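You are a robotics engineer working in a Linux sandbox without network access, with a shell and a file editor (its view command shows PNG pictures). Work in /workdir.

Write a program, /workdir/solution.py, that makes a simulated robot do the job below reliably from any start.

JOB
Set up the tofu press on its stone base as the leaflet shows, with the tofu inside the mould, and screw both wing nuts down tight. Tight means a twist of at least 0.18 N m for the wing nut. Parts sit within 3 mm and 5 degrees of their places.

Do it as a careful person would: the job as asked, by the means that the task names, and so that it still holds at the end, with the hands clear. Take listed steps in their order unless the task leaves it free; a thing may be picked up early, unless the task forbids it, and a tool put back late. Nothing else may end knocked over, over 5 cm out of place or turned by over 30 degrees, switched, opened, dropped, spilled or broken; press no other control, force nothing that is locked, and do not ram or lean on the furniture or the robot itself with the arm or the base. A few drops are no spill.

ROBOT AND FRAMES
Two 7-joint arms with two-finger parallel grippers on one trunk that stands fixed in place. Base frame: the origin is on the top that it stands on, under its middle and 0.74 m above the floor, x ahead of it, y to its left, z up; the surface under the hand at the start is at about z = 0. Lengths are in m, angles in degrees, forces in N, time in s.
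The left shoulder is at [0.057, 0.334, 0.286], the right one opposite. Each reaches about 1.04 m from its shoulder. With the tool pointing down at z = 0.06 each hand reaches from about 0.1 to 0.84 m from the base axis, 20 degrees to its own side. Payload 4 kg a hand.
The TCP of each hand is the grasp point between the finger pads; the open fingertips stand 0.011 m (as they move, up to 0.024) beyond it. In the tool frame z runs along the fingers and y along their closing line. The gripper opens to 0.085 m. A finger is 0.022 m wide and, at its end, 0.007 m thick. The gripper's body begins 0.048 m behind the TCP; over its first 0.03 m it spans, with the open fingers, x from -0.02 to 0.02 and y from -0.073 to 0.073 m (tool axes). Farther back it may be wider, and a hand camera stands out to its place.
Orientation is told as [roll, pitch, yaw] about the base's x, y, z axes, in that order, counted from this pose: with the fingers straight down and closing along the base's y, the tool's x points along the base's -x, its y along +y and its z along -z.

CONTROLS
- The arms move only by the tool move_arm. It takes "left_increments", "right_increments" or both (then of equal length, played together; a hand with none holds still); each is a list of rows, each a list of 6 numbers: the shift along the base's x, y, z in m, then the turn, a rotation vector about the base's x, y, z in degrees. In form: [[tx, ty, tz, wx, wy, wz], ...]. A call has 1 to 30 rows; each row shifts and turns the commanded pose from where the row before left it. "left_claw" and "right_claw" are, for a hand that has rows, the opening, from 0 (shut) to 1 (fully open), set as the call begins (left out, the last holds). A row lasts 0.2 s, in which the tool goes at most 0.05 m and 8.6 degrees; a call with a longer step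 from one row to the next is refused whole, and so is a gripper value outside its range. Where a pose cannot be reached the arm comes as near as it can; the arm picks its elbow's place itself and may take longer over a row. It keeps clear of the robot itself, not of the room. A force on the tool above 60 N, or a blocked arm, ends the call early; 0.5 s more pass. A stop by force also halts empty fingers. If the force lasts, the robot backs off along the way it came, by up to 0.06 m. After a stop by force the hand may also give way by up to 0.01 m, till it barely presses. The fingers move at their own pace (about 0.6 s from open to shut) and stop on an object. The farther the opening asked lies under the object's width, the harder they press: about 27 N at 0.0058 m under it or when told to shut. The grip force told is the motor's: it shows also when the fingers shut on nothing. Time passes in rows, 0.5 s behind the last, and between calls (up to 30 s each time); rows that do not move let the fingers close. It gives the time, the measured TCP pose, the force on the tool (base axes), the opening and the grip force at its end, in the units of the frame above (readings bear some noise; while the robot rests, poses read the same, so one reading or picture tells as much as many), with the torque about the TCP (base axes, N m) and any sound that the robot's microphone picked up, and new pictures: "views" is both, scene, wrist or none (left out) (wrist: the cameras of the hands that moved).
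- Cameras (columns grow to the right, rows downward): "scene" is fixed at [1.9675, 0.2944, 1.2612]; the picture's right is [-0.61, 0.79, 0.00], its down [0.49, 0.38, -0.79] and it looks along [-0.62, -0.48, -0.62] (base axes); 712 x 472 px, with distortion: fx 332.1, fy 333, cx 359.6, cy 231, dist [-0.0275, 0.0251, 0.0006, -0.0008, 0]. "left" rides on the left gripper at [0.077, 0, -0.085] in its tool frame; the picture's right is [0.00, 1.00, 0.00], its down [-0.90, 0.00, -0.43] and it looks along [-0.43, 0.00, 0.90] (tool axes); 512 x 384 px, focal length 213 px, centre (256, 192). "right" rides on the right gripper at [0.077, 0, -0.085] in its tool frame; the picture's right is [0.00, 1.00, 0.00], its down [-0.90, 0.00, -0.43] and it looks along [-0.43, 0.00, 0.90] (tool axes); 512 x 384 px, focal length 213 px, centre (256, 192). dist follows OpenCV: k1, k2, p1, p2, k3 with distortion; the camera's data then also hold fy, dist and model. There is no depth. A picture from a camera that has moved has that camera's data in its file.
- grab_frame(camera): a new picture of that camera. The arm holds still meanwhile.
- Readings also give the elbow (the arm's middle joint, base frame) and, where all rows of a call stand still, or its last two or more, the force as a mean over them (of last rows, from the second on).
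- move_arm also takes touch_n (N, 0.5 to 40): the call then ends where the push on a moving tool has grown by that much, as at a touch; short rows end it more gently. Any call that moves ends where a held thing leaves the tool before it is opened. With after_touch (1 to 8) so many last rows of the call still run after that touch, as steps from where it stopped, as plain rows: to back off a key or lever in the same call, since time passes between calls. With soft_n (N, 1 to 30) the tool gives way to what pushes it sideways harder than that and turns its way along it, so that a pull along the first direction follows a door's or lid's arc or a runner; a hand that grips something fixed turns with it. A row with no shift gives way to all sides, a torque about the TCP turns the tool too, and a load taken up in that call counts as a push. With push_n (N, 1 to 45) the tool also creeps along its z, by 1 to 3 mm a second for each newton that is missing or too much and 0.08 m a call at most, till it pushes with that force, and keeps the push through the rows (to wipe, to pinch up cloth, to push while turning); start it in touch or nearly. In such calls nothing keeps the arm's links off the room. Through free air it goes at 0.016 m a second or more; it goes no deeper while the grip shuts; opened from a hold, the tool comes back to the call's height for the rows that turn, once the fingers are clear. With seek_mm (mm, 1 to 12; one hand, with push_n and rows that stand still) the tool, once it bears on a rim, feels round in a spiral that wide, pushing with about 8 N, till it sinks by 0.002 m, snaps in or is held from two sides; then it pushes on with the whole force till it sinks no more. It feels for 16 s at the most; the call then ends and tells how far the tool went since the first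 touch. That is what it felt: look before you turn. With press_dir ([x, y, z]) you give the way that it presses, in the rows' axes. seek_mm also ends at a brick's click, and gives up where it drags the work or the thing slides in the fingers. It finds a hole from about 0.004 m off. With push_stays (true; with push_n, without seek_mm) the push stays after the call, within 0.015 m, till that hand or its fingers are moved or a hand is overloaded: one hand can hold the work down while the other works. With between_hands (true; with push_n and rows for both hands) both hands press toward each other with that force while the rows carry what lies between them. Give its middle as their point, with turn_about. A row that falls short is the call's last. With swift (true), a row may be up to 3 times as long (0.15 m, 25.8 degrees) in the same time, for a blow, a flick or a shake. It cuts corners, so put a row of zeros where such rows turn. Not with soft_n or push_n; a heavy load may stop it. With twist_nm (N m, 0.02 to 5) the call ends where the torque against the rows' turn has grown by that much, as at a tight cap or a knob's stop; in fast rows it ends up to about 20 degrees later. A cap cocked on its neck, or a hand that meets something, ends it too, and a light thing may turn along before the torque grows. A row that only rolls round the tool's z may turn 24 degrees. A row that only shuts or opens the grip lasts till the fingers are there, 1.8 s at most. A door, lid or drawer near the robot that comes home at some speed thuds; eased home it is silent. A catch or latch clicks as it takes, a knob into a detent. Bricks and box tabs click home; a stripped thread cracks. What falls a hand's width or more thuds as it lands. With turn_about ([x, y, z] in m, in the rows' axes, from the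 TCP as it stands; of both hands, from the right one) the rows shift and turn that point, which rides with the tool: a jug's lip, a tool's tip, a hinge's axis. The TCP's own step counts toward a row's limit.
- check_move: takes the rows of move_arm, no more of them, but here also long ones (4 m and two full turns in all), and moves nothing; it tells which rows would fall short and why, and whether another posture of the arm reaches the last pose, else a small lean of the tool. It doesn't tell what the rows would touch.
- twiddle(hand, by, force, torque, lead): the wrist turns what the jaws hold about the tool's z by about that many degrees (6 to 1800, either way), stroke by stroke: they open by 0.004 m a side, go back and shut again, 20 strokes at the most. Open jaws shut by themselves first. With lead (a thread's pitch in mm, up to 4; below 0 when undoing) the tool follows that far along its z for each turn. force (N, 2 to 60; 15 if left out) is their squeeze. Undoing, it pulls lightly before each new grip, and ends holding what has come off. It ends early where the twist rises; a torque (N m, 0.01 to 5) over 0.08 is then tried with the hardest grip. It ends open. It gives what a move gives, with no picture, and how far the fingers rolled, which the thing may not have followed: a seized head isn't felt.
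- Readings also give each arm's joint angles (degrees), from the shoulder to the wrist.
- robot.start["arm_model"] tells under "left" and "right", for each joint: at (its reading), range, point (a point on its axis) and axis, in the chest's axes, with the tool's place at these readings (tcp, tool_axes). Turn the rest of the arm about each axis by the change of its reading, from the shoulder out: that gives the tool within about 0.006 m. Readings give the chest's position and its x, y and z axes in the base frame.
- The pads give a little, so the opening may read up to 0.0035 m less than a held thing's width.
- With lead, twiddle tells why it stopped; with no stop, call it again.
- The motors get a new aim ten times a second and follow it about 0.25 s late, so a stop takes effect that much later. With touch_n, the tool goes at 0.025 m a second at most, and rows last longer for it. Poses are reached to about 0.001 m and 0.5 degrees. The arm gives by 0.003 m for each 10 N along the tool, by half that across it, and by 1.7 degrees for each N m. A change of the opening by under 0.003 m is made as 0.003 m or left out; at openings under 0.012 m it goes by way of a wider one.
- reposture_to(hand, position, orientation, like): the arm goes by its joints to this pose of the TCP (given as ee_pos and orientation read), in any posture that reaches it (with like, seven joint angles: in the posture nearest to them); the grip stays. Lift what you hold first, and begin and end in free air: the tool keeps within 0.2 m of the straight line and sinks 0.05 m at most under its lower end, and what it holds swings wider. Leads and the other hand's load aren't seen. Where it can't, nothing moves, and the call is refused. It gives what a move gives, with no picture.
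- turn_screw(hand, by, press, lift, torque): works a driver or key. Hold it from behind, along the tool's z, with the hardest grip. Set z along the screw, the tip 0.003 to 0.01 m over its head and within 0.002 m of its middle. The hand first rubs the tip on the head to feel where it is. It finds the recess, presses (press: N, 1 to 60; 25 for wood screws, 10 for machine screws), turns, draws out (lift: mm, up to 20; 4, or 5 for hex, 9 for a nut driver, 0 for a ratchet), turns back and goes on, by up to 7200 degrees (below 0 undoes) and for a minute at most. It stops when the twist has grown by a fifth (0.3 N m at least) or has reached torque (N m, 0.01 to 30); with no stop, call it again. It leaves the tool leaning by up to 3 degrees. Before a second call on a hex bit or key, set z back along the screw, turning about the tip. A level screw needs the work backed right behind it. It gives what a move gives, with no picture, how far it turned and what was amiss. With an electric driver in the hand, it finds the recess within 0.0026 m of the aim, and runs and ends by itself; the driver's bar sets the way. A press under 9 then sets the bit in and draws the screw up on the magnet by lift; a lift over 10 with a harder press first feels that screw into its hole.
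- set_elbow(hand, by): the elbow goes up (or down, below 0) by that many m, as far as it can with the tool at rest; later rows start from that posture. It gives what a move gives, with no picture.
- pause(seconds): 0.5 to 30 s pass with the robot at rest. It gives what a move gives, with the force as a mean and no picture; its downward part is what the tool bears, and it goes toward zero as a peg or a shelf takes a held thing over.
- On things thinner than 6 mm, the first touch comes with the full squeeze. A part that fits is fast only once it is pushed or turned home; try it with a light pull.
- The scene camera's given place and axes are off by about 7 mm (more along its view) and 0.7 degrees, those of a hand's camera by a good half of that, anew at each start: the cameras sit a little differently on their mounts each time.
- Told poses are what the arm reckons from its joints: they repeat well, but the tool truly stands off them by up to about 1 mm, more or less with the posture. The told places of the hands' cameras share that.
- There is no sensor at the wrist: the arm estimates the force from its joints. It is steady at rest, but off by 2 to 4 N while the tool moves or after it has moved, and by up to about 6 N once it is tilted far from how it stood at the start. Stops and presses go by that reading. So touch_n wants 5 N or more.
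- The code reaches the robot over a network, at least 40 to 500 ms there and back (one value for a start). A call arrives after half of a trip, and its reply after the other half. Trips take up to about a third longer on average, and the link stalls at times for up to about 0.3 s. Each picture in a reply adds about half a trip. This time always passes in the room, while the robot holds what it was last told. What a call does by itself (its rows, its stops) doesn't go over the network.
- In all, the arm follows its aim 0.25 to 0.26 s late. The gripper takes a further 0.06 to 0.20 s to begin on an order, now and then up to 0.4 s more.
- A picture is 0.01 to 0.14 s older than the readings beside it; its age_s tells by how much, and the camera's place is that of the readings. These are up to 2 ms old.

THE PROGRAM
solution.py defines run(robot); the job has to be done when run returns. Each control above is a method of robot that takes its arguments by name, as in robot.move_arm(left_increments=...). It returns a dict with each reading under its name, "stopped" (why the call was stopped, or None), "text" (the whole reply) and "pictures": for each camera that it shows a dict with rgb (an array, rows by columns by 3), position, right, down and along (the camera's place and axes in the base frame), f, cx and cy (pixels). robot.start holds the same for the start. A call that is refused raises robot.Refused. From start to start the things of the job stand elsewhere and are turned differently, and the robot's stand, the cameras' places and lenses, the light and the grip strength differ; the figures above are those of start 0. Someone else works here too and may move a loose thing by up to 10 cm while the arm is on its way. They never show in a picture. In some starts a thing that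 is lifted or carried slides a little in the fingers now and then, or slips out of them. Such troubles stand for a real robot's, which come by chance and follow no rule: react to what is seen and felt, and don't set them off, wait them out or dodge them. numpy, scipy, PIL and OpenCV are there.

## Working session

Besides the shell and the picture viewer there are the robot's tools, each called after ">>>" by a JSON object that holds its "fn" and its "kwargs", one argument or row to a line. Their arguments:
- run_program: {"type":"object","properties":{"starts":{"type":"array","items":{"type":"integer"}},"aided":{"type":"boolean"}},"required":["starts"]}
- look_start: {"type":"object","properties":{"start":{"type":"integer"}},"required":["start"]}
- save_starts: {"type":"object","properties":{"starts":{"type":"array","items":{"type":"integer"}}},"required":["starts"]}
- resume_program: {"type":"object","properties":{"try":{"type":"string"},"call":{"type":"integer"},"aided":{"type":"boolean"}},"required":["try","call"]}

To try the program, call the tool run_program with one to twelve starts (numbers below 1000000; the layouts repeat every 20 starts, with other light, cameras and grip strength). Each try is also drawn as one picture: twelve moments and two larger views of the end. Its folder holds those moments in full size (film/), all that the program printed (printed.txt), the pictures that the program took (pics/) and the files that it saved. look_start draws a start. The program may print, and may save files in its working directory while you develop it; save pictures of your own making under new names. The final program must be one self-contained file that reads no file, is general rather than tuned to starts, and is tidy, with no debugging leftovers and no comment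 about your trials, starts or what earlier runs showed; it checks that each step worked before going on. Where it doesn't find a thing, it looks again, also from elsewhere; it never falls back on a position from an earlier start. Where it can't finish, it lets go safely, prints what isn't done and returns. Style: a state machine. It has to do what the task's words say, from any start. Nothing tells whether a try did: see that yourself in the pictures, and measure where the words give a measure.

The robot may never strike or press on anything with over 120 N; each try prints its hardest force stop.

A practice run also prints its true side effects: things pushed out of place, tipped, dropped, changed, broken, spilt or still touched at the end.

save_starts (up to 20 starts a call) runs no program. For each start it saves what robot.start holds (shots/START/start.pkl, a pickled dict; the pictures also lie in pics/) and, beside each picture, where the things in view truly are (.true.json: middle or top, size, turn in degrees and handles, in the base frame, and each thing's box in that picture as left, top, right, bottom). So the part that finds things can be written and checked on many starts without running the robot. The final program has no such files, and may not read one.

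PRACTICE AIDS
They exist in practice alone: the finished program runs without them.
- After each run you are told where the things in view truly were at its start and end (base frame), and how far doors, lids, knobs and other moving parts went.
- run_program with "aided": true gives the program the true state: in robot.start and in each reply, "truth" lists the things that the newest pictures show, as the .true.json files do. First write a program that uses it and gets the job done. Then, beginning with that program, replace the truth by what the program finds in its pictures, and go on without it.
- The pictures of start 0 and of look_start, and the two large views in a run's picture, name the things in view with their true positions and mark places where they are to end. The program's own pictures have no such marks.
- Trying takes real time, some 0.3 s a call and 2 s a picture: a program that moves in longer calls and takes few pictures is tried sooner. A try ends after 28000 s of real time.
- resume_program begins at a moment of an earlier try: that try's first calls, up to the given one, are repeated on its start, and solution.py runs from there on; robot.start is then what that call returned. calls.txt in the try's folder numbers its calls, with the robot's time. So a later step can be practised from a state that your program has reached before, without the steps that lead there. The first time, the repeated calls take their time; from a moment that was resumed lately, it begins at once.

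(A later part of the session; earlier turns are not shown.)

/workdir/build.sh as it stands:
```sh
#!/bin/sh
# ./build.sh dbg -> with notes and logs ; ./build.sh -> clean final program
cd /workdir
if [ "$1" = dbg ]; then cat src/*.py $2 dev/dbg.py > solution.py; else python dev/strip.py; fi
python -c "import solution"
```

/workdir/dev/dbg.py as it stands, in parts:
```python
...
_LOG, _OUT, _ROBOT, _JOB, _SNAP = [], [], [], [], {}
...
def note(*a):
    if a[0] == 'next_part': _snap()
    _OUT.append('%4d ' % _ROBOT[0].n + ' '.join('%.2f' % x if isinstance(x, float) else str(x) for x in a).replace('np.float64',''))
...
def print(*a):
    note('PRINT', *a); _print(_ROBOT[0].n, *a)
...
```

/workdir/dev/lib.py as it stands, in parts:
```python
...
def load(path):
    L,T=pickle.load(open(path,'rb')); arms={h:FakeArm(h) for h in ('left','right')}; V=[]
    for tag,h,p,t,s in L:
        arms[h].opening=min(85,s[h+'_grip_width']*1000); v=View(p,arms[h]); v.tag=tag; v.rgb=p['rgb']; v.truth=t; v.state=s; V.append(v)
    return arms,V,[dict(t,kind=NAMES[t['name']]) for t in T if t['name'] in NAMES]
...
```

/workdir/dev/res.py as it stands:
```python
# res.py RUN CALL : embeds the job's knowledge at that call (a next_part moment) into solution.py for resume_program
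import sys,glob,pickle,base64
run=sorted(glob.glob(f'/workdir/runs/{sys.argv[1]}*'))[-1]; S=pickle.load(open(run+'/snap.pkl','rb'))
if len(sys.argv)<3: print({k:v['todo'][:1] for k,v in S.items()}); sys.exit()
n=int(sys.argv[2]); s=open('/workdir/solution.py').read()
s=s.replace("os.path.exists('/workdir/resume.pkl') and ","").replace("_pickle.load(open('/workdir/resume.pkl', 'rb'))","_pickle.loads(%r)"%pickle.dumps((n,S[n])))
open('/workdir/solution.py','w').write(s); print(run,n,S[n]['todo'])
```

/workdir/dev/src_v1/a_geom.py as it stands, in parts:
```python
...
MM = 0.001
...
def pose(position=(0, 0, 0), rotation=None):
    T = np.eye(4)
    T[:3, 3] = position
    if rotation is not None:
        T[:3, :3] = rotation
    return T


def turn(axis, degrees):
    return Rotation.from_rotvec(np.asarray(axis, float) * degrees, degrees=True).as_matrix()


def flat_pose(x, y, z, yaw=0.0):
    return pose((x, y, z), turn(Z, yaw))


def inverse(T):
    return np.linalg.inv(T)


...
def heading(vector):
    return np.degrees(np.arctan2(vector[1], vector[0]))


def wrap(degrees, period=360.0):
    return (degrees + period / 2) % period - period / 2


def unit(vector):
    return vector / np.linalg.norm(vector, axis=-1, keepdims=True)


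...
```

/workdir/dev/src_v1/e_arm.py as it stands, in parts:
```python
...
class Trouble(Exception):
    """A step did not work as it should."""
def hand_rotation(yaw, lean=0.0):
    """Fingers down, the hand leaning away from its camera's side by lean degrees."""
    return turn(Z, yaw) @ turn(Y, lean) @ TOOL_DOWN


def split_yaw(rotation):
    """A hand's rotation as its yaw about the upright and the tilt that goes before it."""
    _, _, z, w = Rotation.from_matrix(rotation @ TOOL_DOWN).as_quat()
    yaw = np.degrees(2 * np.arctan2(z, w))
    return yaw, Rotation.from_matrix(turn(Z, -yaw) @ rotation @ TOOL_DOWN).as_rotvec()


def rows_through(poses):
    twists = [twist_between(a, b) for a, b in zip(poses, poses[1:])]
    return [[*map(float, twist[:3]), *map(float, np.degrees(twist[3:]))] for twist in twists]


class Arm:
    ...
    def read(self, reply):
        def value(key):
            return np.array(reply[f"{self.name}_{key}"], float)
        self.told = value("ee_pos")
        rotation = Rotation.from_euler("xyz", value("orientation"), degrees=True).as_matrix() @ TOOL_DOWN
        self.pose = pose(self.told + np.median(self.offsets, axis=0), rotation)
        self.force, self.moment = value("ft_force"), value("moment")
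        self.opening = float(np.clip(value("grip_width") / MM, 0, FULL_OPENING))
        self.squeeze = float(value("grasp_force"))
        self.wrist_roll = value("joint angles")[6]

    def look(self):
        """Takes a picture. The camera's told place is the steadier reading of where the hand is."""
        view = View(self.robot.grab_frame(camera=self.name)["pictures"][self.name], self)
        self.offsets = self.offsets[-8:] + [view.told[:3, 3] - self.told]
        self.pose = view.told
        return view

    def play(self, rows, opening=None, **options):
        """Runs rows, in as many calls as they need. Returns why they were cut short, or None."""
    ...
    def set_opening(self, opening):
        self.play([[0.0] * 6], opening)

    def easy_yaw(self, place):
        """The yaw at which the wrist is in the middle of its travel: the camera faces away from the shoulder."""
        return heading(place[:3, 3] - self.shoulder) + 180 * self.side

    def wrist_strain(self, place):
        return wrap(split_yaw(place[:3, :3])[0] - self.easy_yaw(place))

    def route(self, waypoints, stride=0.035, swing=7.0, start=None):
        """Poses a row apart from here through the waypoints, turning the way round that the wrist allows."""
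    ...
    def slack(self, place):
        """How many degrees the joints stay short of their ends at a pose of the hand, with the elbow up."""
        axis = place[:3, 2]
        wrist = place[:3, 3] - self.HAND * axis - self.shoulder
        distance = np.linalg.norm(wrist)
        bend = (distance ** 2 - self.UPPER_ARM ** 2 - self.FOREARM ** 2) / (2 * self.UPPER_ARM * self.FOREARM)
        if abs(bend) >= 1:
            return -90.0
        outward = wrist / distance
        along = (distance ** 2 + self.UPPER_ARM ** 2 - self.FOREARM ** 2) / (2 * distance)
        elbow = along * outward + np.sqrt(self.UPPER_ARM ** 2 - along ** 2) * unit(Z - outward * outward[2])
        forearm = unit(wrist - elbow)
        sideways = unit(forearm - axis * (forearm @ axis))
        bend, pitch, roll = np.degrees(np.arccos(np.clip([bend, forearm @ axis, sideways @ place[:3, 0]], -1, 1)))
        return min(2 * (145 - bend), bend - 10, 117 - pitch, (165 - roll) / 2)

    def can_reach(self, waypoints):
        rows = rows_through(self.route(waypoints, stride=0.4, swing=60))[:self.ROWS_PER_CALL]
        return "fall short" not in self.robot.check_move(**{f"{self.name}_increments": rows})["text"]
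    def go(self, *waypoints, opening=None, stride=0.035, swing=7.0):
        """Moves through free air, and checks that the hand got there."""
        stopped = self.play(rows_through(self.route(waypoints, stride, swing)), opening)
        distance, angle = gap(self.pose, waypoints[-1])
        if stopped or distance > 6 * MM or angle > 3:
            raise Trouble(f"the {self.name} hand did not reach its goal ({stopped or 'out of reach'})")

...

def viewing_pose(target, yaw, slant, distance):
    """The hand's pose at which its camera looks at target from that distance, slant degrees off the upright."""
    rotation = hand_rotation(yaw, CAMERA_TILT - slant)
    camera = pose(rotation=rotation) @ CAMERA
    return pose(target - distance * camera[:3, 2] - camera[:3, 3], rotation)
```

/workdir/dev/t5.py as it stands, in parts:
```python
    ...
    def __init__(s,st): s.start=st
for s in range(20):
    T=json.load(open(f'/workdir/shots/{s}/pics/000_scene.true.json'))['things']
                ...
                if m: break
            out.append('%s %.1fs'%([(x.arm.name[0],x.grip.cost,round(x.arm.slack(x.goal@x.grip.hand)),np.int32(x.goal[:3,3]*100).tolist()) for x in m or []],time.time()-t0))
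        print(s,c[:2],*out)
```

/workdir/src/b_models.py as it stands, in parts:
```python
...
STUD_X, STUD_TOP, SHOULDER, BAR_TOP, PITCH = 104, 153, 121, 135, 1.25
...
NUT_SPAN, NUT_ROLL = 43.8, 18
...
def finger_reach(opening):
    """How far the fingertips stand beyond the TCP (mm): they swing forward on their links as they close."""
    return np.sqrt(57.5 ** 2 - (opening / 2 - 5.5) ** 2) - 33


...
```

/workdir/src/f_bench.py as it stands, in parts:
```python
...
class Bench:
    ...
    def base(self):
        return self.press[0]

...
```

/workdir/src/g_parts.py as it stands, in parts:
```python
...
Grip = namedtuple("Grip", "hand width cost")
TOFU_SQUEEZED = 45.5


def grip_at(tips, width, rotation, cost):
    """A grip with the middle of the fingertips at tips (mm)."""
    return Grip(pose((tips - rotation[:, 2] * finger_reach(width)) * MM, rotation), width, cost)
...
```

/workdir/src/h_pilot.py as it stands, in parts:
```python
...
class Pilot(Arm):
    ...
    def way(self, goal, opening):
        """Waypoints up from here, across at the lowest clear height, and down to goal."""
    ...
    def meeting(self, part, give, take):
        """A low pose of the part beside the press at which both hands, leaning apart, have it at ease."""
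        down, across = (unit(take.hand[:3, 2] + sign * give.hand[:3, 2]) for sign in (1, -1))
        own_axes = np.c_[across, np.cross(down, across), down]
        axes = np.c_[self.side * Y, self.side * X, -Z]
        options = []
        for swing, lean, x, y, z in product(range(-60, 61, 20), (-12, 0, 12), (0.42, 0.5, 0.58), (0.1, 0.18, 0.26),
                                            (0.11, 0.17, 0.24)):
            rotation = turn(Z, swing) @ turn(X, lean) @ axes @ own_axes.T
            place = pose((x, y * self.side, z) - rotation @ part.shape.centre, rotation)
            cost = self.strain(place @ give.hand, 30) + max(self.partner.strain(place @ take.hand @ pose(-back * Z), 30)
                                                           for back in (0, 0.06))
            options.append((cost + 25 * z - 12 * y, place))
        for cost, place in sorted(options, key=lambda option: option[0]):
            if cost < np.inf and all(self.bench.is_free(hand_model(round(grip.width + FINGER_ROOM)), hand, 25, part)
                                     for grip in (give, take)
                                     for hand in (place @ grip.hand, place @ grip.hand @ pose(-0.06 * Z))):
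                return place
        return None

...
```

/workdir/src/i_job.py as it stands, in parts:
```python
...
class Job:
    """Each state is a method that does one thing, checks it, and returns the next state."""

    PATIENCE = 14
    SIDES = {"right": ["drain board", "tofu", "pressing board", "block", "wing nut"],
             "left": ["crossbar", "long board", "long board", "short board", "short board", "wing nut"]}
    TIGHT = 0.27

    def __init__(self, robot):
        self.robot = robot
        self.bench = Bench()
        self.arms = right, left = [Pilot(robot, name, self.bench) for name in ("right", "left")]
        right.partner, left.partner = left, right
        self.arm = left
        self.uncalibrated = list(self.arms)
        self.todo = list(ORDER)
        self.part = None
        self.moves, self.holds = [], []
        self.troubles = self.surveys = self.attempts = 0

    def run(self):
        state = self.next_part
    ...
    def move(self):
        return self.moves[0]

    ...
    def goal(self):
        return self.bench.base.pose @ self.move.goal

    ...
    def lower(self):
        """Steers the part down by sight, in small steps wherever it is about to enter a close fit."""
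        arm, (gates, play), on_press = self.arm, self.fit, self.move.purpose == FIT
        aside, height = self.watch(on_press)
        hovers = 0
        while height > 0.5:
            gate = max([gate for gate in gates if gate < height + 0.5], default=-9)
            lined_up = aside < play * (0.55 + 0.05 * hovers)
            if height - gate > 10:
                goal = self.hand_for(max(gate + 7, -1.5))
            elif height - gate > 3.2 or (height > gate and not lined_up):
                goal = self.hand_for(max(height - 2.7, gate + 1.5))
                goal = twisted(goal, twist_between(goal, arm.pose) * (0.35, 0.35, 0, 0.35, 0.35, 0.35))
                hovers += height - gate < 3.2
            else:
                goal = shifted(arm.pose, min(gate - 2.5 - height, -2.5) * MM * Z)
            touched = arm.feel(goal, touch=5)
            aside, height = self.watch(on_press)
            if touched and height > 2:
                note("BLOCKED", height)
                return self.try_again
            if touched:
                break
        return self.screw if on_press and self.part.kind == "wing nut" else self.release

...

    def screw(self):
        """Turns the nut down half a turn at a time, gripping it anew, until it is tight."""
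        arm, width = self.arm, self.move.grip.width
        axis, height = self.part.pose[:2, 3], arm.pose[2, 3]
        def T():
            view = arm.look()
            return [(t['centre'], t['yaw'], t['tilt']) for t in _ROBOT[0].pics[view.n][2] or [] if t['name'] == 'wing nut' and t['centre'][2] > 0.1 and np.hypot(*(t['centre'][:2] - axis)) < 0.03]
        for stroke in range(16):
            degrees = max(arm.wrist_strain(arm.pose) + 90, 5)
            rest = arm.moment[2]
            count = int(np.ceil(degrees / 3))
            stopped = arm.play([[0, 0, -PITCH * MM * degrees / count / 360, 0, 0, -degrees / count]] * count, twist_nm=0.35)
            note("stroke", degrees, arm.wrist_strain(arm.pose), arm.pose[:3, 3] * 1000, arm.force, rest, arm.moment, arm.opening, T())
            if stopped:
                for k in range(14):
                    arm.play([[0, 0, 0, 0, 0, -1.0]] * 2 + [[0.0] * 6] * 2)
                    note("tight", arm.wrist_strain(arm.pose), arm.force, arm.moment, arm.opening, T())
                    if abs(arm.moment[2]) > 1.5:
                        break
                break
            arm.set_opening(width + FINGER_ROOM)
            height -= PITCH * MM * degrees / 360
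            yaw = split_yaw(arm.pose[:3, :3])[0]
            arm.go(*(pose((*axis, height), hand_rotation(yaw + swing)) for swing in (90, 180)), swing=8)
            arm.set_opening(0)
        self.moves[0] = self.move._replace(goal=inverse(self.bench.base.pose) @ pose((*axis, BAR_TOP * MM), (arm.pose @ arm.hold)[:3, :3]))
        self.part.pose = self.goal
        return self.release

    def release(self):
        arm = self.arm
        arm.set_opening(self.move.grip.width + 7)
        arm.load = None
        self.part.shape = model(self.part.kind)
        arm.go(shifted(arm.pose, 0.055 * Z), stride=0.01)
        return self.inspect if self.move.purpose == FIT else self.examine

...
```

```bash
cd /workdir; python - <<'E'
f='src/i_job.py'
s=open(f).read()
a=s.index('    def screw(self):'); b=s.index('    def release(self):')
s=s[:a]+'''    def start_thread(self):
        """Turns the nut onto its thread as far as the wrist goes, and lets go."""
        arm = self.arm
        arm.turn_about_z(-STROKE_END - arm.wrist_strain(arm.pose), self.TIGHT)
        self.part.pose = self.goal @ flat_pose(0, 0, 0, heading((inverse(self.goal) @ arm.pose @ arm.hold)[:3, 0]))
        arm.set_opening(NUT_SPAN + 12)
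        arm.load = None
        self.strokes = 0
        return self.screw

    def screw(self):
        """One stroke: the half-open fingers come in behind the wings and push them round, as a fork."""
        arm, nut = self.arm, self.part
        self.strokes += 1
        if self.strokes > 18:
            raise Trouble("it does not get tight")
        place = pose((*nut.pose[:2, 3], (BAR_TOP + 6 + finger_reach(FORK)) * MM))
        easy = arm.easy_yaw(place)
        touching = wrap(heading(nut.pose[:3, 0]) + 90 + FORK_ANGLE - easy - 25, 180) + 25
        arm.go(place @ pose(rotation=hand_rotation(easy + touching + 25)), swing=8)
        arm.set_opening(FORK)
        if abs(arm.opening - FORK) > 4:
            raise Trouble("the fingers do not get in between its wings")
        rest = arm.moment[2]
        resisted = arm.turn_about_z(-STROKE_END - arm.wrist_strain(arm.pose), self.TIGHT)
        def T():
            view = arm.look()
            return [(t['centre'], t['yaw'], t['tilt']) for t in _ROBOT[0].pics[view.n][2] or [] if t['name'] == 'wing nut' and t['centre'][2] > 0.1 and np.hypot(*(t['centre'][:2] - nut.pose[:2, 3])) < 0.03]
        note("stroke", touching, split_yaw(arm.pose[:3, :3])[0] - FORK_ANGLE - 90, arm.force, rest, arm.moment, arm.opening, T())
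        if resisted:
            for k in range(20):
                arm.play([[0, 0, 0, 0, 0, -1.0]] * 1 + [[0.0] * 6] * 2)
                note("tight", split_yaw(arm.pose[:3, :3])[0] - FORK_ANGLE - 90, arm.force, arm.moment, arm.opening, T())
                if abs(arm.moment[2]) > 1.6:
                    break
        nut.pose = flat_pose(*nut.pose[:2, 3], BAR_TOP * MM, split_yaw(arm.pose[:3, :3])[0] - FORK_ANGLE - 90)
        arm.turn_about_z(25)
        arm.set_opening(NUT_SPAN + 12)
        if not resisted:
            return self.screw
        self.moves = [self.move._replace(goal=inverse(self.bench.base.pose) @ nut.pose)]
        return self.release

'''+s[b:]
s=s.replace('return self.screw if on_press','return self.start_thread if on_press').replace('TIGHT = 0.27','TIGHT = 0.35').replace('self.attempts = 0\n\n    def run','self.attempts = self.strokes = 0\n\n    def run')
open(f,'w').write(s)
def sub(f,a,b,c=1):
    s=open(f).read(); assert a in s,(f,a); open(f,'w').write(s.replace(a,b,c))
sub('src/e_arm.py','''

def viewing_pose''','''
    def turn_about_z(self, degrees, twist=None):
        """Turns the hand about the upright. Returns whether that twist (N m) came up against it on the way."""
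        count = int(abs(degrees) / 3) + 1
        limit = {"twist_nm": twist} if twist else {}
        return self.play([[0, 0, 0, 0, 0, float(degrees / count)]] * count, **limit) is not None


def viewing_pose''')
sub('src/g_parts.py','TOFU_SQUEEZED = 45.5\n','''TOFU_SQUEEZED = 45.5

# Fingers this far apart (mm) meet a nut's wings this many degrees short of their line; a stroke's end for the wrist.
FORK, FORK_ANGLE, STROKE_END = 28, 43, 100
''')
E
./build.sh dbg && python dev/res.py 018_start1 477
```

```text
/workdir/runs/018_start1 477 ['wing nut', 'wing nut']
```

>>> {"fn": "resume_program", "kwargs": {
  "try": "018_start1",
  "call": 477,
  "aided": true
}}

```text
start 1: the program ran to its end; ended at 835 s after 275 calls; force stops 0; side effects: tofu nut0 is still touched; picture: runs/022_start1/film.png
truly, at the start (base frame, m): stone press base middle [0.501, 0.011, 0.076], turned 166.0 degrees; drain board middle [0.622, -0.268, 0.019], turned 93.0 degrees; block of tofu middle [0.512, -0.323, 0.023], turned 93.0 degrees; pressing board middle [0.432, -0.327, 0.024], turned 93.0 degrees; round pressure block middle [0.317, -0.356, 0.018], turned 29.0 degrees; press crossbar middle [0.525, 0.4, 0.02], turned -180.0 degrees; long mould board middle [0.54, 0.28, 0.035], turned 90.0 degrees; short mould board middle [0.64, 0.28, 0.035], turned 90.0 degrees; long mould board middle [0.49, 0.28, 0.035], turned 90.0 degrees; short mould board middle [0.59, 0.28, 0.035], turned 90.0 degrees; wing nut middle [0.413, -0.171, 0.014], turned 108.0 degrees; wing nut middle [0.442, 0.32, 0.014], turned 24.0 degrees; tofu press leaflet middle [0.233, 0.017, 0.133], turned 91.0 degrees; mould board tray middle [0.525, 0.315, 0.009], turned 90.0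 degrees; tofu tray middle [0.542, -0.272, 0.007], turned 93.0 degrees
truly, at the end (base frame, m): stone press base middle [0.502, 0.011, 0.076], turned 166.0 degrees; drain board middle [0.501, 0.011, 0.036], turned 166.0 degrees; block of tofu middle [0.501, 0.012, 0.056], turned 166.0 degrees; pressing board middle [0.501, 0.011, 0.093], turned 166.0 degrees; round pressure block middle [0.501, 0.011, 0.102], turned 24.0 degrees; press crossbar middle [0.502, 0.011, 0.128], turned 166.0 degrees; long mould board middle [0.508, 0.044, 0.06], turned 166.0 degrees; short mould board middle [0.554, -0.002, 0.06], turned 76.0 degrees; long mould board middle [0.492, -0.022, 0.06], turned 166.0 degrees; short mould board middle [0.446, 0.024, 0.06], turned 76.0 degrees; wing nut middle [0.401, 0.034, 0.167], turned 107.0 degrees; wing nut middle [0.4, 0.035, 0.152], turned -15.0 degrees; tofu press leaflet middle [0.233, 0.017, 0.133], turned 91.0 degrees; mould board tray middle [0.525, 0.315, 0.009], turned 90.0 degrees; tofu tray middle [0.542, -0.272, 0.007], turned 93.0 degrees
591 wing nut: it does not sit in its place
599 wing nut: it is not where it was seen
752 wing nut: it does not go home
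```

```bash
cd /workdir && ./n 022 520 900 'next_part|carry|release|inspect |plan [a-z]|pick [a-z]|examine [a-z]|recover|screw|watch' | cut -c1-130 | head -90
```

```text
 526 start_thread wing nut
 527 stop: stopped in row 26 (right hand): the torque grew by the amount asked; the commanded pose is now the measured one
 533 stroke 17.92 -5.70 [-0.5 -1.5 -0.6] -0.02 [-0.04 -0.14 0.04] 28.40 [([0.4, 0.035, 0.153], 174.0, 0)]
 540 stop: stopped in row 7 (right hand): the torque grew by the amount asked; the commanded pose is now the measured one
 541 stroke 80.37 4.20 [-0.9 -0.1 1.6] 0.05 [0.09 -0.22 0.02] 28.10 [([0.4, 0.035, 0.152], 2.0, 0)]
 543 tight 3.20 [-0.1 0.2 0.6] [0.04 -0.12 0.11] 28.40 [([0.4, 0.035, 0.152], 2.0, 0)]
 545 tight 2.30 [-1.1 1.2 0.7] [-0.14 -0.26 0.1] 28.40 [([0.4, 0.035, 0.152], 1.0, 0)]
 547 tight 1.30 [0.1 1. -0.5] [-0.15 -0.1 0.09] 28.40 [([0.4, 0.035, 0.152], 0.0, 0)]
 549 tight 0.40 [-0.7 1.7 -0.4] [-0.22 -0.21 0.13] 28.40 [([0.4, 0.035, 0.152], -1.0, 0)]
 551 tight -0.60 [0.1 1.6 0.8] [-0.26 -0.07 0.08] 28.40 [([0.4, 0.035, 0.152], -1.0, 0)]
 553 tight -1.60 [-0.7 0.6 1.1] [-0.07 -0.18 0.1] 28.40 [([0.4, 0.035, 0.152], -2.0, 0)]
 555 tight -2.80 [0. 0.9 0.5] [-0.15 -0.12 0.05] 28.40 [([0.4, 0.035, 0.152], -4.0, 0)]
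 557 tight -3.70 [-1.5 2. 1.] [-0.36 -0.39 0.09] 28.40 [([0.4, 0.035, 0.152], -5.0, 0)]
 559 tight -4.70 [-0.3 1.9 1.8] [-0.35 -0.26 0.11] 28.40 [([0.4, 0.035, 0.152], -6.0, 0)]
 561 tight -5.70 [0.1 -0.3 0.7] [-0.01 -0.17 0.] 28.40 [([0.4, 0.035, 0.152], -7.0, 0)]
 563 tight -6.60 [-0.3 1.2 0.2] [-0.17 -0.21 0.04] 28.40 [([0.4, 0.035, 0.152], -7.0, 0)]
 565 tight -7.60 [-1.1 2. -0.1] [-0.36 -0.28 0.04] 28.40 [([0.4, 0.035, 0.152], -8.0, 0)]
 567 tight -8.80 [-0.5 1.7 0.4] [-0.35 -0.15 0.04] 28.40 [([0.4, 0.035, 0.152], -10.0, 0)]
 569 tight -9.80 [-0.3 1.9 1.7] [-0.38 -0.18 0.01] 28.40 [([0.4, 0.035, 0.152], -11.0, 0)]
 571 tight -10.70 [0.6 1.2 1.5] [-0.24 -0.12 0.04] 28.40 [([0.4, 0.035, 0.152], -12.0, 0)]
 573 tight -11.70 [-1.2 0.1 1.7] [-0.09 -0.39 0.01] 28.40 [([0.4, 0.035, 0.152], -13.0, 0)]
 575 tight -12.60 [-1.5 1.1 1.8] [-0.28 -0.39 -0.01] 28.40 [([0.4, 0.035, 0.152], -13.0, 0)]
 577 tight -13.60 [-0.3 0.5 0.8] [-0.2 -0.13 0.02] 28.40 [([0.4, 0.035, 0.152], -14.0, 0)]
 579 tight -14.50 [0.2 -0.6 0.8] [-0.05 -0.06 0.02] 28.40 [([0.4, 0.035, 0.152], -15.0, 0)]
 581 tight -15.80 [-0.4 0.1 1.1] [-0.12 -0.06 -0.05] 28.40 [([0.4, 0.035, 0.152], -17.0, 0)]
 591 INSPECT wing nut 0.36 [0.38 0.04 0.13] [-0.3 2.01 -1.22] T[-1 0 5]/0
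 591 PRINT wing nut: it does not sit in its place
 599 examine 0.28 [397.77 35.41 147.18] [-0.06 0.06 1.] T[2 0 5]/0
 599 nearby [(0.21)]
 599 PRINT wing nut: it is not where it was seen
 607 examine 0.66 [413.83 -173.04 12.17] [0.31 0.95 -0.06] T[-1 2 2]/90
 607 plan [('right', 'pass on', 0, 20, [506, -267, 103]), ('left', 'fit', 0, 54, [401, 34, 142])]
 614 pick 0.54 [-0.5 0.16 0.67] 20.40 20.80 [-0.4 -0.6 2.2]
 620 take_over wing nut
 629 pick 0.53 [0.08 -0.17 -0.07] 43.60 20.50 [2.1 1.5 0.3]
 639 lower wing nut
 660 BLOCKED 12.59
 660 try_again wing nut
 661 lower wing nut
 670 BLOCKED 12.61
 670 try_again wing nut
 671 lower wing nut
 680 BLOCKED 12.83
 680 try_again wing nut
 681 lower wing nut
 694 BLOCKED 12.79
 694 try_again wing nut
 695 lower wing nut
 704 BLOCKED 12.89
 704 try_again wing nut
 705 lower wing nut
 722 BLOCKED 12.93
 722 try_again wing nut
 723 lower wing nut
 732 BLOCKED 12.89
 732 try_again wing nut
 733 lower wing nut
 742 BLOCKED 12.73
 742 try_again wing nut
 743 lower wing nut
 752 BLOCKED 12.52
 752 try_again wing nut
 752 PRINT wing nut: it does not go home
 752 cpu 15.62
```

```bash
cd /workdir && python - <<'E'
f='src/i_job.py'
s=open(f).read()
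a=s.index('        resisted = arm.turn_about_z(-STROKE_END'); b=s.index('        nut.pose = flat_pose(*nut.pose[:2, 3], BAR_TOP')
s=s[:a]+'''        def T():
            view = arm.look()
            return [(t['centre'], t['yaw'], t['tilt']) for t in _ROBOT[0].pics[view.n][2] or [] if t['name'] == 'wing nut' and t['centre'][2] > 0.1 and np.hypot(*(t['centre'][:2] - nut.pose[:2, 3])) < 0.03]
        resisted = False
        while not resisted and arm.wrist_strain(arm.pose) > 3 - STROKE_END:
            if arm.turn_about_z(-STROKE_END - arm.wrist_strain(arm.pose), self.TIGHT):
                for k in range(25):
                    arm.play([[0, 0, 0, 0, 0, -1.0]] * 1 + [[0.0] * 6] * 2)
                    note("tight", split_yaw(arm.pose[:3, :3])[0] - FORK_ANGLE - 90, arm.force, arm.moment, arm.opening, T())
                    if abs(arm.moment[2]) > 1.6 or k == 24:
                        resisted = True
                        break
                    if k >= 4 and arm.moment[2] < 0.3:
                        break
        note("stroke", touching, split_yaw(arm.pose[:3, :3])[0] - FORK_ANGLE - 90, arm.force, rest, arm.moment, arm.opening, T())
'''+s[b:]
s=s.replace('PATIENCE = 14','PATIENCE = 0').replace('TIGHT = 0.35','TIGHT = 0.45')
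open(f,'w').write(s)
E
./build.sh dbg && python dev/res.py 018_start1 477
```

```text
/workdir/runs/018_start1 477 ['wing nut', 'wing nut']
```

>>> {"fn": "resume_program", "kwargs": {
  "try": "018_start1",
  "call": 477,
  "aided": true
}}

```text
start 1: the program ran to its end; ended at 1026 s after 255 calls; force stops 0; side effects: tofu nut0 is still touched; picture: runs/023_start1/film.png
truly, at the start (base frame, m): stone press base middle [0.501, 0.011, 0.076], turned 166.0 degrees; drain board middle [0.622, -0.268, 0.019], turned 93.0 degrees; block of tofu middle [0.512, -0.323, 0.023], turned 93.0 degrees; pressing board middle [0.432, -0.327, 0.024], turned 93.0 degrees; round pressure block middle [0.317, -0.356, 0.018], turned 29.0 degrees; press crossbar middle [0.525, 0.4, 0.02], turned -180.0 degrees; long mould board middle [0.54, 0.28, 0.035], turned 90.0 degrees; short mould board middle [0.64, 0.28, 0.035], turned 90.0 degrees; long mould board middle [0.49, 0.28, 0.035], turned 90.0 degrees; short mould board middle [0.59, 0.28, 0.035], turned 90.0 degrees; wing nut middle [0.413, -0.171, 0.014], turned 108.0 degrees; wing nut middle [0.442, 0.32, 0.014], turned 24.0 degrees; tofu press leaflet middle [0.233, 0.017, 0.133], turned 91.0 degrees; mould board tray middle [0.525, 0.315, 0.009], turned 90.0 degrees; tofu tray middle [0.542, -0.272, 0.007], turned 93.0 degrees
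truly, at the end (base frame, m): stone press base middle [0.502, 0.011, 0.076], turned 166.0 degrees; drain board middle [0.501, 0.011, 0.036], turned 166.0 degrees; pressing board middle [0.501, 0.011, 0.093], turned 166.0 degrees; round pressure block middle [0.501, 0.011, 0.102], turned 24.0 degrees; press crossbar middle [0.501, 0.01, 0.128], turned 166.0 degrees; long mould board middle [0.509, 0.044, 0.06], turned 166.0 degrees; short mould board middle [0.554, -0.003, 0.06], turned 76.0 degrees; long mould board middle [0.492, -0.022, 0.06], turned 166.0 degrees; short mould board middle [0.446, 0.024, 0.06], turned 76.0 degrees; wing nut middle [0.501, -0.259, 0.111], turned -130.0 degrees; wing nut middle [0.401, 0.035, 0.146], turned -52.0 degrees; tofu tray middle [0.542, -0.272, 0.007], turned 93.0 degrees; tofu press leaflet middle [0.233, 0.017, 0.133], turned 91.0 degrees
732 wing nut: the left arm cannot reach its goal
```

```bash
cd /workdir && ./n 023 520 900 'next_part|carry|release|inspect |plan [a-z]|pick [a-z]|examine [a-z]|recover|screw|watch' | cut -c1-130 | head -120
```

```text
 524 start_thread wing nut
 531 stroke -57.84 -6.10 [0. 0.5 0.4] 0.18 [-0.06 0.01 -0.04] 28.80 [([0.4, 0.035, 0.153], 174.0, 0)]
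 539 stroke 79.94 -5.80 [0. 1.9 0.4] 0.10 [-0.29 0.08 -0.05] 28.80 [([0.4, 0.035, 0.152], -6.0, 0)]
 547 stroke 80.26 -6.30 [-1.1 0.8 -1.1] 0.12 [-0.13 -0.45 -0.06] 28.80 [([0.4, 0.035, 0.152], 173.0, 0)]
 555 stroke 79.78 -6.00 [0.8 2. 2.] 0.14 [-0.25 0.05 0.08] 28.80 [([0.4, 0.035, 0.151], -6.0, 0)]
 563 stroke 80.08 -5.80 [0.1 0.5 1.2] -0.01 [-0.15 -0.01 -0.03] 28.80 [([0.4, 0.035, 0.15], 173.0, 0)]
 571 stroke 80.26 -5.60 [-0.8 0.6 0.6] -0.01 [-0.12 -0.21 -0.03] 28.80 [([0.4, 0.035, 0.15], -6.0, 0)]
 579 stroke 80.43 -6.00 [-0.4 1.6 0.1] 0.05 [-0.29 -0.07 -0.07] 28.10 [([0.4, 0.035, 0.149], 172.0, 0)]
 587 stroke 80.07 -5.60 [1.1 0.3 -0.5] 0.00 [-0.09 -0.01 -0.04] 28.10 [([0.4, 0.035, 0.149], -7.0, 0)]
 595 stroke 80.40 -6.00 [0. 2.1 0.2] -0.25 [-0.39 -0.2 -0.07] 27.60 [([0.4, 0.035, 0.148], 172.0, 0)]
 603 stroke 79.99 -6.10 [-1.6 0.8 0.8] -0.04 [-0.31 -0.32 -0.07] 28.10 [([0.4, 0.035, 0.147], -8.0, 0)]
 611 stroke 79.91 -6.30 [0.1 0.7 0.] -0.06 [-0.25 -0.08 0.07] 28.10 [([0.4, 0.035, 0.147], 172.0, 0)]
 619 stroke 79.71 -5.70 [-0.4 0.1 1.] -0.02 [-0.05 -0.26 0.21] 28.40 [([0.4, 0.035, 0.146], -6.0, 0)]
 624 stop: stopped in row 13 (right hand): the torque grew by the amount asked; the commanded pose is now the measured one
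 626 tight -195.50 [0. 0.5 0.7] [-0.11 -0.18 0.32] 29.10 [([0.4, 0.035, 0.146], -15.0, 0)]
 628 tight -196.70 [0.6 1.4 0.5] [-0.18 -0.07 0.34] 29.60 [([0.4, 0.035, 0.146], -16.0, 0)]
 630 tight -197.60 [-1.7 -0.3 0.] [0.05 -0.32 0.27] 29.60 [([0.4, 0.035, 0.146], -17.0, 0)]
 632 tight -198.50 [-1.2 -0.1 -0.4] [0.08 -0.22 0.28] 29.60 [([0.4, 0.035, 0.146], -18.0, 0)]
 634 tight -199.50 [0. 1. 0.4] [-0.1 -0.03 0.25] 29.60 [([0.4, 0.035, 0.146], -19.0, 0)]
 635 stop: stopped in row 6 (right hand): the torque grew by the amount asked; the commanded pose is now the measured one
 636 stop: stopped in row 3 (right hand): the held thing left the tool; the commanded pose is now the measured one
 637 tight -213.80 [0.4 1.8 -1.2] [-0.3 -0.11 0.02] 31.20 [([0.4, 0.035, 0.146], -32.0, 0)]
 639 tight -214.30 [-1.1 1.9 0.1] [-0.34 -0.33 0.21] 31.20 [([0.4, 0.035, 0.146], -32.0, 0)]
 641 tight -215.00 [-0.7 0.3 0.4] [-0.03 -0.24 0.31] 31.60 [([0.4, 0.035, 0.146], -32.0, 0)]
 643 tight -215.70 [-0.1 0.4 -1.3] [-0.09 -0.34 0.35] 32.00 [([0.4, 0.035, 0.146], -32.0, 0)]
 645 tight -216.60 [0.1 -0.4 -0.6] [-0.03 -0.16 0.52] 32.00 [([0.4, 0.035, 0.146], -33.0, 0)]
 647 tight -217.40 [-0.3 -0.6 0.2] [0.05 -0.21 0.69] 31.60 [([0.4, 0.035, 0.146], -34.0, 0)]
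 649 tight -218.40 [-2.7 1. 0.2] [-0.1 -0.21 0.82] 31.20 [([0.4, 0.035, 0.146], -35.0, 0)]
 651 tight -219.30 [-2.8 1.7 -0.1] [-0.22 -0.34 0.73] 31.20 [([0.4, 0.035, 0.146], -37.0, 0)]
 653 tight -220.10 [-4.4 3. 0.] [-0.33 -0.37 0.88] 30.80 [([0.4, 0.035, 0.146], -38.0, 0)]
 655 tight -221.40 [-4.1 2.5 -0.2] [-0.28 -0.5 0.78] 30.80 [([0.4, 0.035, 0.146], -39.0, 0)]
 657 tight -222.00 [-1.2 -0.5 0.5] [0.27 -0.02 0.62] 30.80 [([0.4, 0.035, 0.146], -40.0, 0)]
 659 tight 137.00 [-1. -1. 0.2] [0.02 -0.52 0.76] 30.40 [([0.4, 0.035, 0.146], -41.0, 0)]
 661 tight 135.80 [-2.3 0.1 -0.2] [0.19 0.06 0.86] 30.40 [([0.4, 0.035, 0.146], -42.0, 0)]
 663 tight 134.90 [-1. -0.9 0.5] [0.16 0. 1.] 30.40 [([0.4, 0.035, 0.146], -43.0, 0)]
 665 tight 134.00 [-2.5 1.3 -0.2] [-0.26 -0.44 0.89] 30.80 [([0.401, 0.035, 0.146], -44.0, 0)]
 667 tight 132.90 [-0.7 0.5 -0.1] [0.08 0.13 1.24] 30.80 [([0.401, 0.035, 0.146], -45.0, 0)]
 669 tight 132.10 [-3.6 0.9 0.6] [-0.25 -0.43 1.22] 30.80 [([0.401, 0.035, 0.146], -45.0, 0)]
 671 tight 131.00 [-1.4 1.1 0.2] [-0.43 -0.43 1.39] 30.80 [([0.401, 0.035, 0.146], -46.0, 0)]
 673 tight 130.20 [0. -1.1 1.7] [0.13 0.01 1.28] 30.80 [([0.401, 0.035, 0.146], -47.0, 0)]
 675 tight 129.30 [-2.7 0.2 1.] [0.21 -0.11 1.3] 30.80 [([0.401, 0.035, 0.146], -48.0, 0)]
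 677 tight 128.10 [-3.1 1.5 0.6] [-0.6 -0.82 1.21] 31.20 [([0.401, 0.035, 0.146], -49.0, 0)]
 679 tight 127.40 [-1.7 0.3 -0.7] [-0.36 -0.64 1.22] 31.20 [([0.401, 0.035, 0.146], -50.0, 0)]
 681 tight 126.30 [3.5 2.5 0.5] [0.05 0.24 1.11] 31.20 [([0.401, 0.035, 0.146], -50.0, 0)]
 683 tight 125.30 [-2.6 2.3 1.2] [0.09 -0.07 1.24] 31.60 [([0.401, 0.035, 0.146], -51.0, 0)]
 685 tight 124.30 [2. 3.4 -0.7] [0.19 0.18 1.36] 31.60 [([0.401, 0.035, 0.146], -52.0, 0)]
 686 stroke 80.33 124.26 [2. 3.4 -0.7] -0.06 [0.19 0.18 1.36] 31.60 [([0.401, 0.035, 0.146], -52.0, 0)]
 687 stop: stopped in row 6 (right hand): the held thing left the tool; the commanded pose is now the measured one
 696 INSPECT wing nut 0.55 [0.34 -1.17 -0.48] [-1.71 0.92 2.39] T[-1 -1 0]/0
 702 examine 0.65 [413.94 -173. 12.37] [0.31 0.95 -0.07] T[-1 2 2]/90
 702 plan [('right', 'pass on', 0, 20, [506, -267, 103]), ('left', 'fit', 0, 36, [603, -16, 142])]
 709 pick 0.59 [-0.23 -0.24 0.48] 20.40 20.90 [-0.7 -0.8 2.8]
 715 take_over wing nut
 724 pick 0.58 [0.02 -0.11 0.65] 43.60 20.90 [2.1 2.1 0.8]
 732 check: left hand would fall short: row 4, 5, 6, 7, 8 (row 4: joint 4 at its end (1 is at the shoulder); short by 0.022 m and 
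 732 PRINT wing nut: the left arm cannot reach its goal
 732 cpu 7.61
```

```bash
cd /workdir; grep -a "check:" runs/023_start1/notes.txt | cut -c1-400; python - <<'E'
import pickle,numpy as np
P,R=pickle.load(open('/workdir/runs/023_start1/log.pkl','rb'))
for n in sorted(P)[-5:]:
    s=P[n][3]; print(n,P[n][0],s['left_ee_pos'],s['left_orientation'],s['left_joint angles'],s['left_elbow'],'|',s['right_joint angles'])
st=pickle.load(open('/workdir/shots/1/start.pkl','rb'))
for j in st['arm_model']['left']['joints'] if 'joints' in st['arm_model']['left'] else [st['arm_model']['left']]: print(j)
E
sed -n 1,60p dev/m2.py | head -5
```

```text
 732    check: left hand would fall short: row 4, 5, 6, 7, 8 (row 4: joint 4 at its end (1 is at the shoulder); short by 0.022 m and 23.0 degrees; another posture of the arm reaches the last pose)
712 right [0.3988, 0.4599, 0.3012] [0.3, 0.0, 90.0] [-33.6, 9.3, -14.8, 97.8, 2.6, 73.5, 108.3] [0.1121, 0.372, 0.7011] | [17.4, 36.0, -9.5, 112.5, 9.4, 36.4, 77.6]
716 right [0.3989, 0.4598, 0.3012] [0.3, 0.0, 90.0] [-33.6, 9.3, -14.8, 97.8, 2.6, 73.5, 108.3] [0.1121, 0.372, 0.7011] | [16.6, 53.6, 45.6, 80.0, -47.9, 95.4, -102.6]
720 left [0.4586, -0.2087, 0.1539] [-25.9, -52.8, -19.0] [24.4, 52.4, -47.9, 112.3, 144.2, 45.2, 36.8] [0.3639, 0.1999, 0.5459] | [16.6, 53.6, 45.6, 80.0, -47.9, 95.3, -102.6]
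725 left [0.4912, -0.2467, 0.1219] [-26.0, -52.9, -19.5] [26.8, 58.8, -45.1, 102.8, 146.4, 41.8, 39.4] [0.3819, 0.1751, 0.508] | [16.6, 53.6, 45.6, 80.1, -47.9, 95.3, -102.6]
731 left [0.4914, -0.2467, 0.1215] [-25.9, -52.9, -19.5] [26.8, 58.9, -45.1, 102.8, 146.5, 41.8, 39.3] [0.3831, 0.175, 0.5071] | [-13.6, 8.9, 9.0, 98.1, -1.6, 73.3, 112.9]
{'at': [-7.78, 14.89, -38.99, 87.73, 9.42, 80.68, 148.13], 'range': [[-175.0, 175.0], [-126.0, 126.0], [-175.0, 175.0], [2.0, 145.0], [-175.0, 175.0], [-117.0, 117.0], [-175.0, 175.0]], 'point': [[0.06, 0.33, -0.1283], [0.0593, 0.3353, 0.0], [0.112, 0.349, 0.2033], [0.1624, 0.3509, 0.4077], [0.3341, 0.237, 0.3751], [0.4228, 0.1818, 0.358], [0.4228, 0.1816, 0.1905]], 'axis': [[0.0, 0.0, -1.0], [-0.1354, 0.9908, 0.0], [0.2547, 0.0348, 0.9664], [0.4973, 0.8524, -0.1617], [0.8388, -0.52, -0.1614], [0.5268, 0.85, -0.0002], [0.0004, -0.0005, -1.0]], 'slides': [False, False, False, False, False, False, False], 'tcp': [0.4228, 0.1815, 0.0485], 'tool_axes': [[-1.0, -0.0014, -0.0004], [-0.0014, 1.0, -0.0005], [0.0004, -0.0005, -1.0]]}
from meas import *
import sys
L=pickle.load(open('/workdir/runs/004_start0/log.pkl','rb'))
VS=[V(l[2],l[1]) for l in L]
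def base(d):
```

```bash
cd /workdir && python - <<'E'
def sub(f,a,b,c=1):
    s=open(f).read(); assert a in s,(f,a); open(f,'w').write(s.replace(a,b,c))
f='src/e_arm.py'
sub(f,'''        self.wrist_roll = value("joint angles")[6]
''','''        *_, forearm_roll, pitch, hand_roll = value("joint angles")
        self.wrist_roll = hand_roll + forearm_roll * np.cos(np.radians(pitch))
''')
sub(f,'''        sideways = unit(forearm - axis * (forearm @ axis))
        bend, pitch, roll = np.degrees(np.arccos(np.clip([bend, forearm @ axis, sideways @ place[:3, 0]], -1, 1)))
        return min(2 * (145 - bend), bend - 10, 117 - pitch, (165 - roll) / 2)
''','''        sideways = unit(forearm - axis * (forearm @ axis))
        hinges = unit(np.cross([elbow, forearm], [forearm, axis]))
        cosines = bend, hinges[0] @ hinges[1], forearm @ axis, sideways @ place[:3, 0]
        bend, flip, pitch, roll = np.degrees(np.arccos(np.clip(cosines, -1, 1)))
        return min(2 * (145 - bend), bend - 10, 120 - flip, 117 - pitch, (165 - roll) / 2)
''')
f='src/h_pilot.py'
sub(f,'''        for swing, lean, x, y, z in product(range(-60, 61, 20), (-12, 0, 12), (0.42, 0.5, 0.58), (0.1, 0.18, 0.26),
                                            (0.11, 0.17, 0.24)):
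            rotation = turn(Z, swing) @ turn(X, lean) @ axes @ own_axes.T
''','''        for swing, lean, pitch, x, y, z in product(range(-60, 61, 20), (-20, 0, 20), (0, 25), (0.44, 0.52, 0.6),
                                                   (0.1, 0.18, 0.26), (0.11, 0.17, 0.24)):
            rotation = turn(Z, swing) @ turn(Y, pitch) @ turn(X, lean) @ axes @ own_axes.T
''')
E
sed -i 's/for s in range(20):/for s in (0,1,3,5,10,13):/; s/np.int32(x.goal\[:3,3\]\*100).tolist()) for x in m or \[\]\]/np.int32(x.goal[:3,3]*100).tolist(),round(x.arm.slack(m[0].goal@x.grip.hand)),np.int32((m[0].goal@x.grip.hand)[:3,2]*10).tolist()) for x in m or []]/' dev/t5.py; python dev/t5.py | sed 's/] 0\.\(.\)s/]\n   /; s/] 1\.\(.\)s/]\n   /' | cut -c1-200
```

```text
0 [ 0.38 -0.12] [('r', 4, 24, [43, -26, 10], 24, [2, 6, -7]), ('l', 0, 66, [37, 9, 14], 37, [-2, -6, -7])]
    [('r', 0, 41, [44, -26, 9], 41, [0, 9, -4]), ('l', 0, 66, [37, 9, 14], 55, [0, -4, -9])] 1.0s
0 [0.34 0.36] [('l', 0, 35, [43, 26, 9], 35, [3, -8, -4]), ('r', 0, 54, [37, 9, 14], 30, [-1, 3, -9])]
    [('l', 0, 41, [44, 26, 9], 41, [0, -9, -4]), ('r', 0, 54, [37, 9, 14], 46, [0, 4, -9])] 0.6s
1 [ 0.41 -0.17] [('r', 2, 53, [44, -26, 10], 53, [0, 7, -7]), ('l', 0, 54, [40, 3, 14], 45, [0, -7, -7])]
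    [('r', 2, 41, [44, -26, 9], 41, [0, 9, -4]), ('l', 0, 54, [40, 3, 14], 55, [0, -4, -9])] 0.9s
1 [0.44 0.32] [('l', 0, 41, [44, 26, 9], 41, [0, -9, -4]), ('r', 0, 57, [40, 3, 14], 46, [0, 4, -9])]
    [('l', 0, 25, [43, 26, 10], 25, [2, -6, -7]), ('r', 0, 57, [40, 3, 14], 37, [-2, 6, -7])] 0.9s
3 [ 0.43 -0.22] [('r', 0, 41, [44, -26, 9], 41, [0, 9, -4]), ('l', 0, 57, [51, 13, 14], 46, [0, -4, -9])]
    [('r', 0, 22, [44, -26, 10], 22, [0, 7, -7]), ('l', 0, 57, [51, 13, 14], 38, [0, -7, -7])] 1.0s
3 [0.42 0.24] [('l', 0, 41, [44, 26, 9], 41, [0, -9, -4]), ('r', 0, 52, [53, -7, 14], 46, [0, 4, -9])]
    [('l', 0, 22, [44, 26, 16], 22, [-4, -5, -7]), ('r', 0, 52, [53, -7, 14], 38, [4, 5, -7])]
   
5 [ 0.41 -0.2 ] [('r', 0, 41, [44, -26, 9], 41, [0, 9, -4]), ('l', 0, 57, [41, -1, 14], 55, [0, -4, -9])]
    [('r', 0, 53, [44, -26, 10], 53, [0, 7, -7]), ('l', 0, 57, [41, -1, 14], 45, [0, -7, -7])] 0.9s
5 [0.3  0.29] [('l', 0, 53, [44, 26, 10], 53, [0, -7, -7]), ('r', 0, 53, [41, -1, 14], 45, [0, 7, -7])]
    [('l', 0, 35, [43, 26, 9], 35, [3, -8, -4]), ('r', 0, 53, [41, -1, 14], 48, [-1, 3, -9])] 0.6s
10 [ 0.3  -0.32] [('r', 0, 41, [44, -26, 9], 41, [0, 9, -4]), ('l', 0, 57, [43, 0, 14], 46, [0, -4, -9])]
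    [('r', 0, 25, [43, -26, 10], 25, [2, 6, -7]), ('l', 0, 57, [43, 0, 14], 37, [-2, -6, -7])] 0.6s
10 [0.44 0.35] [('l', 0, 41, [44, 26, 9], 41, [0, -9, -4]), ('r', 0, 57, [43, 0, 14], 46, [0, 4, -9])]
    [('l', 0, 25, [43, 26, 10], 25, [2, -6, -7]), ('r', 0, 57, [43, 0, 14], 37, [-2, 6, -7])] 0.7s
13 [ 0.31 -0.19] [('r', 0, 35, [43, -26, 9], 35, [3, 8, -4]), ('l', 0, 60, [43, 5, 14], 45, [-1, -3, -9])]
    [('r', 0, 53, [44, -26, 10], 53, [0, 7, -7]), ('l', 0, 60, [43, 5, 14], 45, [0, -7, -7])] 0.8s
13 [0.43 0.31] [('l', 0, 35, [43, 26, 9], 35, [3, -8, -4]), ('r', 0, 53, [43, 5, 14], 21, [-1, 3, -9])]
    [('l', 0, 41, [44, 26, 9], 41, [0, -9, -4]), ('r', 0, 53, [43, 5, 14], 46, [0, 4, -9])] 0.7s
```

```bash
cd /workdir && python - <<'E'
def sub(f,a,b,c=1):
    s=open(f).read(); assert a in s,(f,a); open(f,'w').write(s.replace(a,b,c))
f='src/i_job.py'
s=open(f).read()
a=s.index('    def start_thread(self):'); b=s.index('    def release(self):')
s=s[:a]+'''    def start_thread(self):
        """Turns the nut onto its thread as far as the wrist goes, and lets go of it."""
        arm = self.arm
        arm.turn_about_z(-STROKE_END - arm.wrist_strain(arm.pose), TIGHT)
        self.part.pose = flat_pose(*self.goal[:3, 3], heading((arm.pose @ arm.hold)[:3, 0]))
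        arm.set_opening(NUT_SPAN + 12)
        arm.load = None
        self.strokes = 0
        return self.screw

    def screw(self):
        """Half a turn: the half-open fingers come in behind the wings and push them round like a fork."""
        arm, nut = self.arm, self.part
        self.strokes += 1
        if self.strokes > 18:
            raise Trouble("it does not get tight")
        place = pose((*nut.pose[:2, 3], (BAR_TOP + 6 + finger_reach(FORK)) * MM))
        easy = arm.easy_yaw(place)
        meeting = wrap(heading(nut.pose[:3, 0]) + 90 + FORK_ANGLE - easy - 25, 180) + 25
        arm.go(place @ pose(rotation=hand_rotation(easy + meeting + 25)), swing=8)
        arm.set_opening(FORK)
        if abs(arm.opening - FORK) > 4:
            raise Trouble("the fingers do not get in between its wings")
        tight = False
        while not tight and arm.wrist_strain(arm.pose) > 3 - STROKE_END:
            tight = arm.turn_about_z(-STROKE_END - arm.wrist_strain(arm.pose), TIGHT) and self.twist_holds()
        yaw = split_yaw(arm.pose[:3, :3])[0]
        nut.pose = flat_pose(*nut.pose[:2, 3], BAR_TOP * MM, yaw - FORK_ANGLE - 90)
        note("stroke", self.strokes, yaw - FORK_ANGLE - 90, arm.force, arm.moment[2], arm.opening)
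        arm.go(place @ pose(rotation=hand_rotation(yaw + 25)))
        arm.set_opening(NUT_SPAN + 12)
        if not tight:
            return self.screw
        self.moves = [self.move._replace(goal=inverse(self.bench.base.pose) @ nut.pose)]
        return self.release

    def twist_holds(self):
        """Turns on in small steps, and tells whether the twist read at rest comes up to that of a tight nut."""
        twists = [0.0]
        while len(twists) < 13 and min(twists[-2:]) < TIGHT:
            self.arm.play([[0, 0, 0, 0, 0, -2.0], [0.0] * 6, [0.0] * 6])
            twists.append(self.arm.moment[2])
        note("twists", np.array(twists))
        return min(twists[-2:]) >= TIGHT

'''+s[b:]
s=s.replace('PATIENCE = 0','PATIENCE = 6').replace('    TIGHT = 0.45\n','')
open(f,'w').write(s)
sub('src/g_parts.py','STROKE_END = 28, 43, 100\n','STROKE_END = 28, 43, 100\n# The twist (N m) at which a nut counts as tight: so far above what is asked that the reading\'s error does not matter.\nTIGHT = 0.55\n')
sub('src/e_arm.py','''        stopped = self.play(rows_through(self.route(waypoints, stride, swing)), opening)
        distance''','''        stopped = self.play(rows_through(self.route(waypoints, stride, swing)), opening)
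        if stopped and "left the tool" in stopped and len(waypoints) == 1:
            stopped = self.play(rows_through(self.route(waypoints, stride, swing)))
        distance''')
E
./build.sh dbg && python dev/res.py 018_start1 477
```

```text
/workdir/runs/018_start1 477 ['wing nut', 'wing nut']
```

>>> {"fn": "resume_program", "kwargs": {
  "try": "018_start1",
  "call": 477,
  "aided": true
}}

```text
start 1: the program ran to its end; ended at 1311 s after 308 calls; force stops 0; side effects: none; picture: runs/024_start1/film.png
truly, at the start (base frame, m): stone press base middle [0.501, 0.011, 0.076], turned 166.0 degrees; drain board middle [0.622, -0.268, 0.019], turned 93.0 degrees; block of tofu middle [0.512, -0.323, 0.023], turned 93.0 degrees; pressing board middle [0.432, -0.327, 0.024], turned 93.0 degrees; round pressure block middle [0.317, -0.356, 0.018], turned 29.0 degrees; press crossbar middle [0.525, 0.4, 0.02], turned -180.0 degrees; long mould board middle [0.54, 0.28, 0.035], turned 90.0 degrees; short mould board middle [0.64, 0.28, 0.035], turned 90.0 degrees; long mould board middle [0.49, 0.28, 0.035], turned 90.0 degrees; short mould board middle [0.59, 0.28, 0.035], turned 90.0 degrees; wing nut middle [0.413, -0.171, 0.014], turned 108.0 degrees; wing nut middle [0.442, 0.32, 0.014], turned 24.0 degrees; tofu press leaflet middle [0.233, 0.017, 0.133], turned 91.0 degrees; mould board tray middle [0.525, 0.315, 0.009], turned 90.0 degrees; tofu tray middle [0.542, -0.272, 0.007], turned 93.0 degrees
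truly, at the end (base frame, m): stone press base middle [0.502, 0.011, 0.076], turned 166.0 degrees; drain board middle [0.501, 0.011, 0.036], turned 166.0 degrees; pressing board middle [0.501, 0.011, 0.093], turned 166.0 degrees; round pressure block middle [0.501, 0.011, 0.102], turned 24.0 degrees; press crossbar middle [0.502, 0.01, 0.127], turned 166.0 degrees; long mould board middle [0.509, 0.044, 0.06], turned 166.0 degrees; short mould board middle [0.554, -0.002, 0.06], turned 76.0 degrees; long mould board middle [0.492, -0.022, 0.06], turned 166.0 degrees; short mould board middle [0.446, 0.024, 0.06], turned 76.0 degrees; wing nut middle [0.603, -0.014, 0.146], turned 94.0 degrees; wing nut middle [0.401, 0.036, 0.146], turned -34.0 degrees; patchwork cloth middle [0.321, 0.583, 0.024], its own corners [[0.318, 0.595, 0.006], [0.35, 0.699, 0.006], [0.291, 0.546, 0.031], [0.352, 0.53, 0.014]], 15% lying open; flat bamboo basket middle [0.345, 0.595, 0.018], turned 90.0 degrees; mould board tray middle [0.525, 0.315, 0.009], turned 90.0 degrees; tofu tray middle [0.542, -0.272, 0.007], turned 93.0 degrees
```

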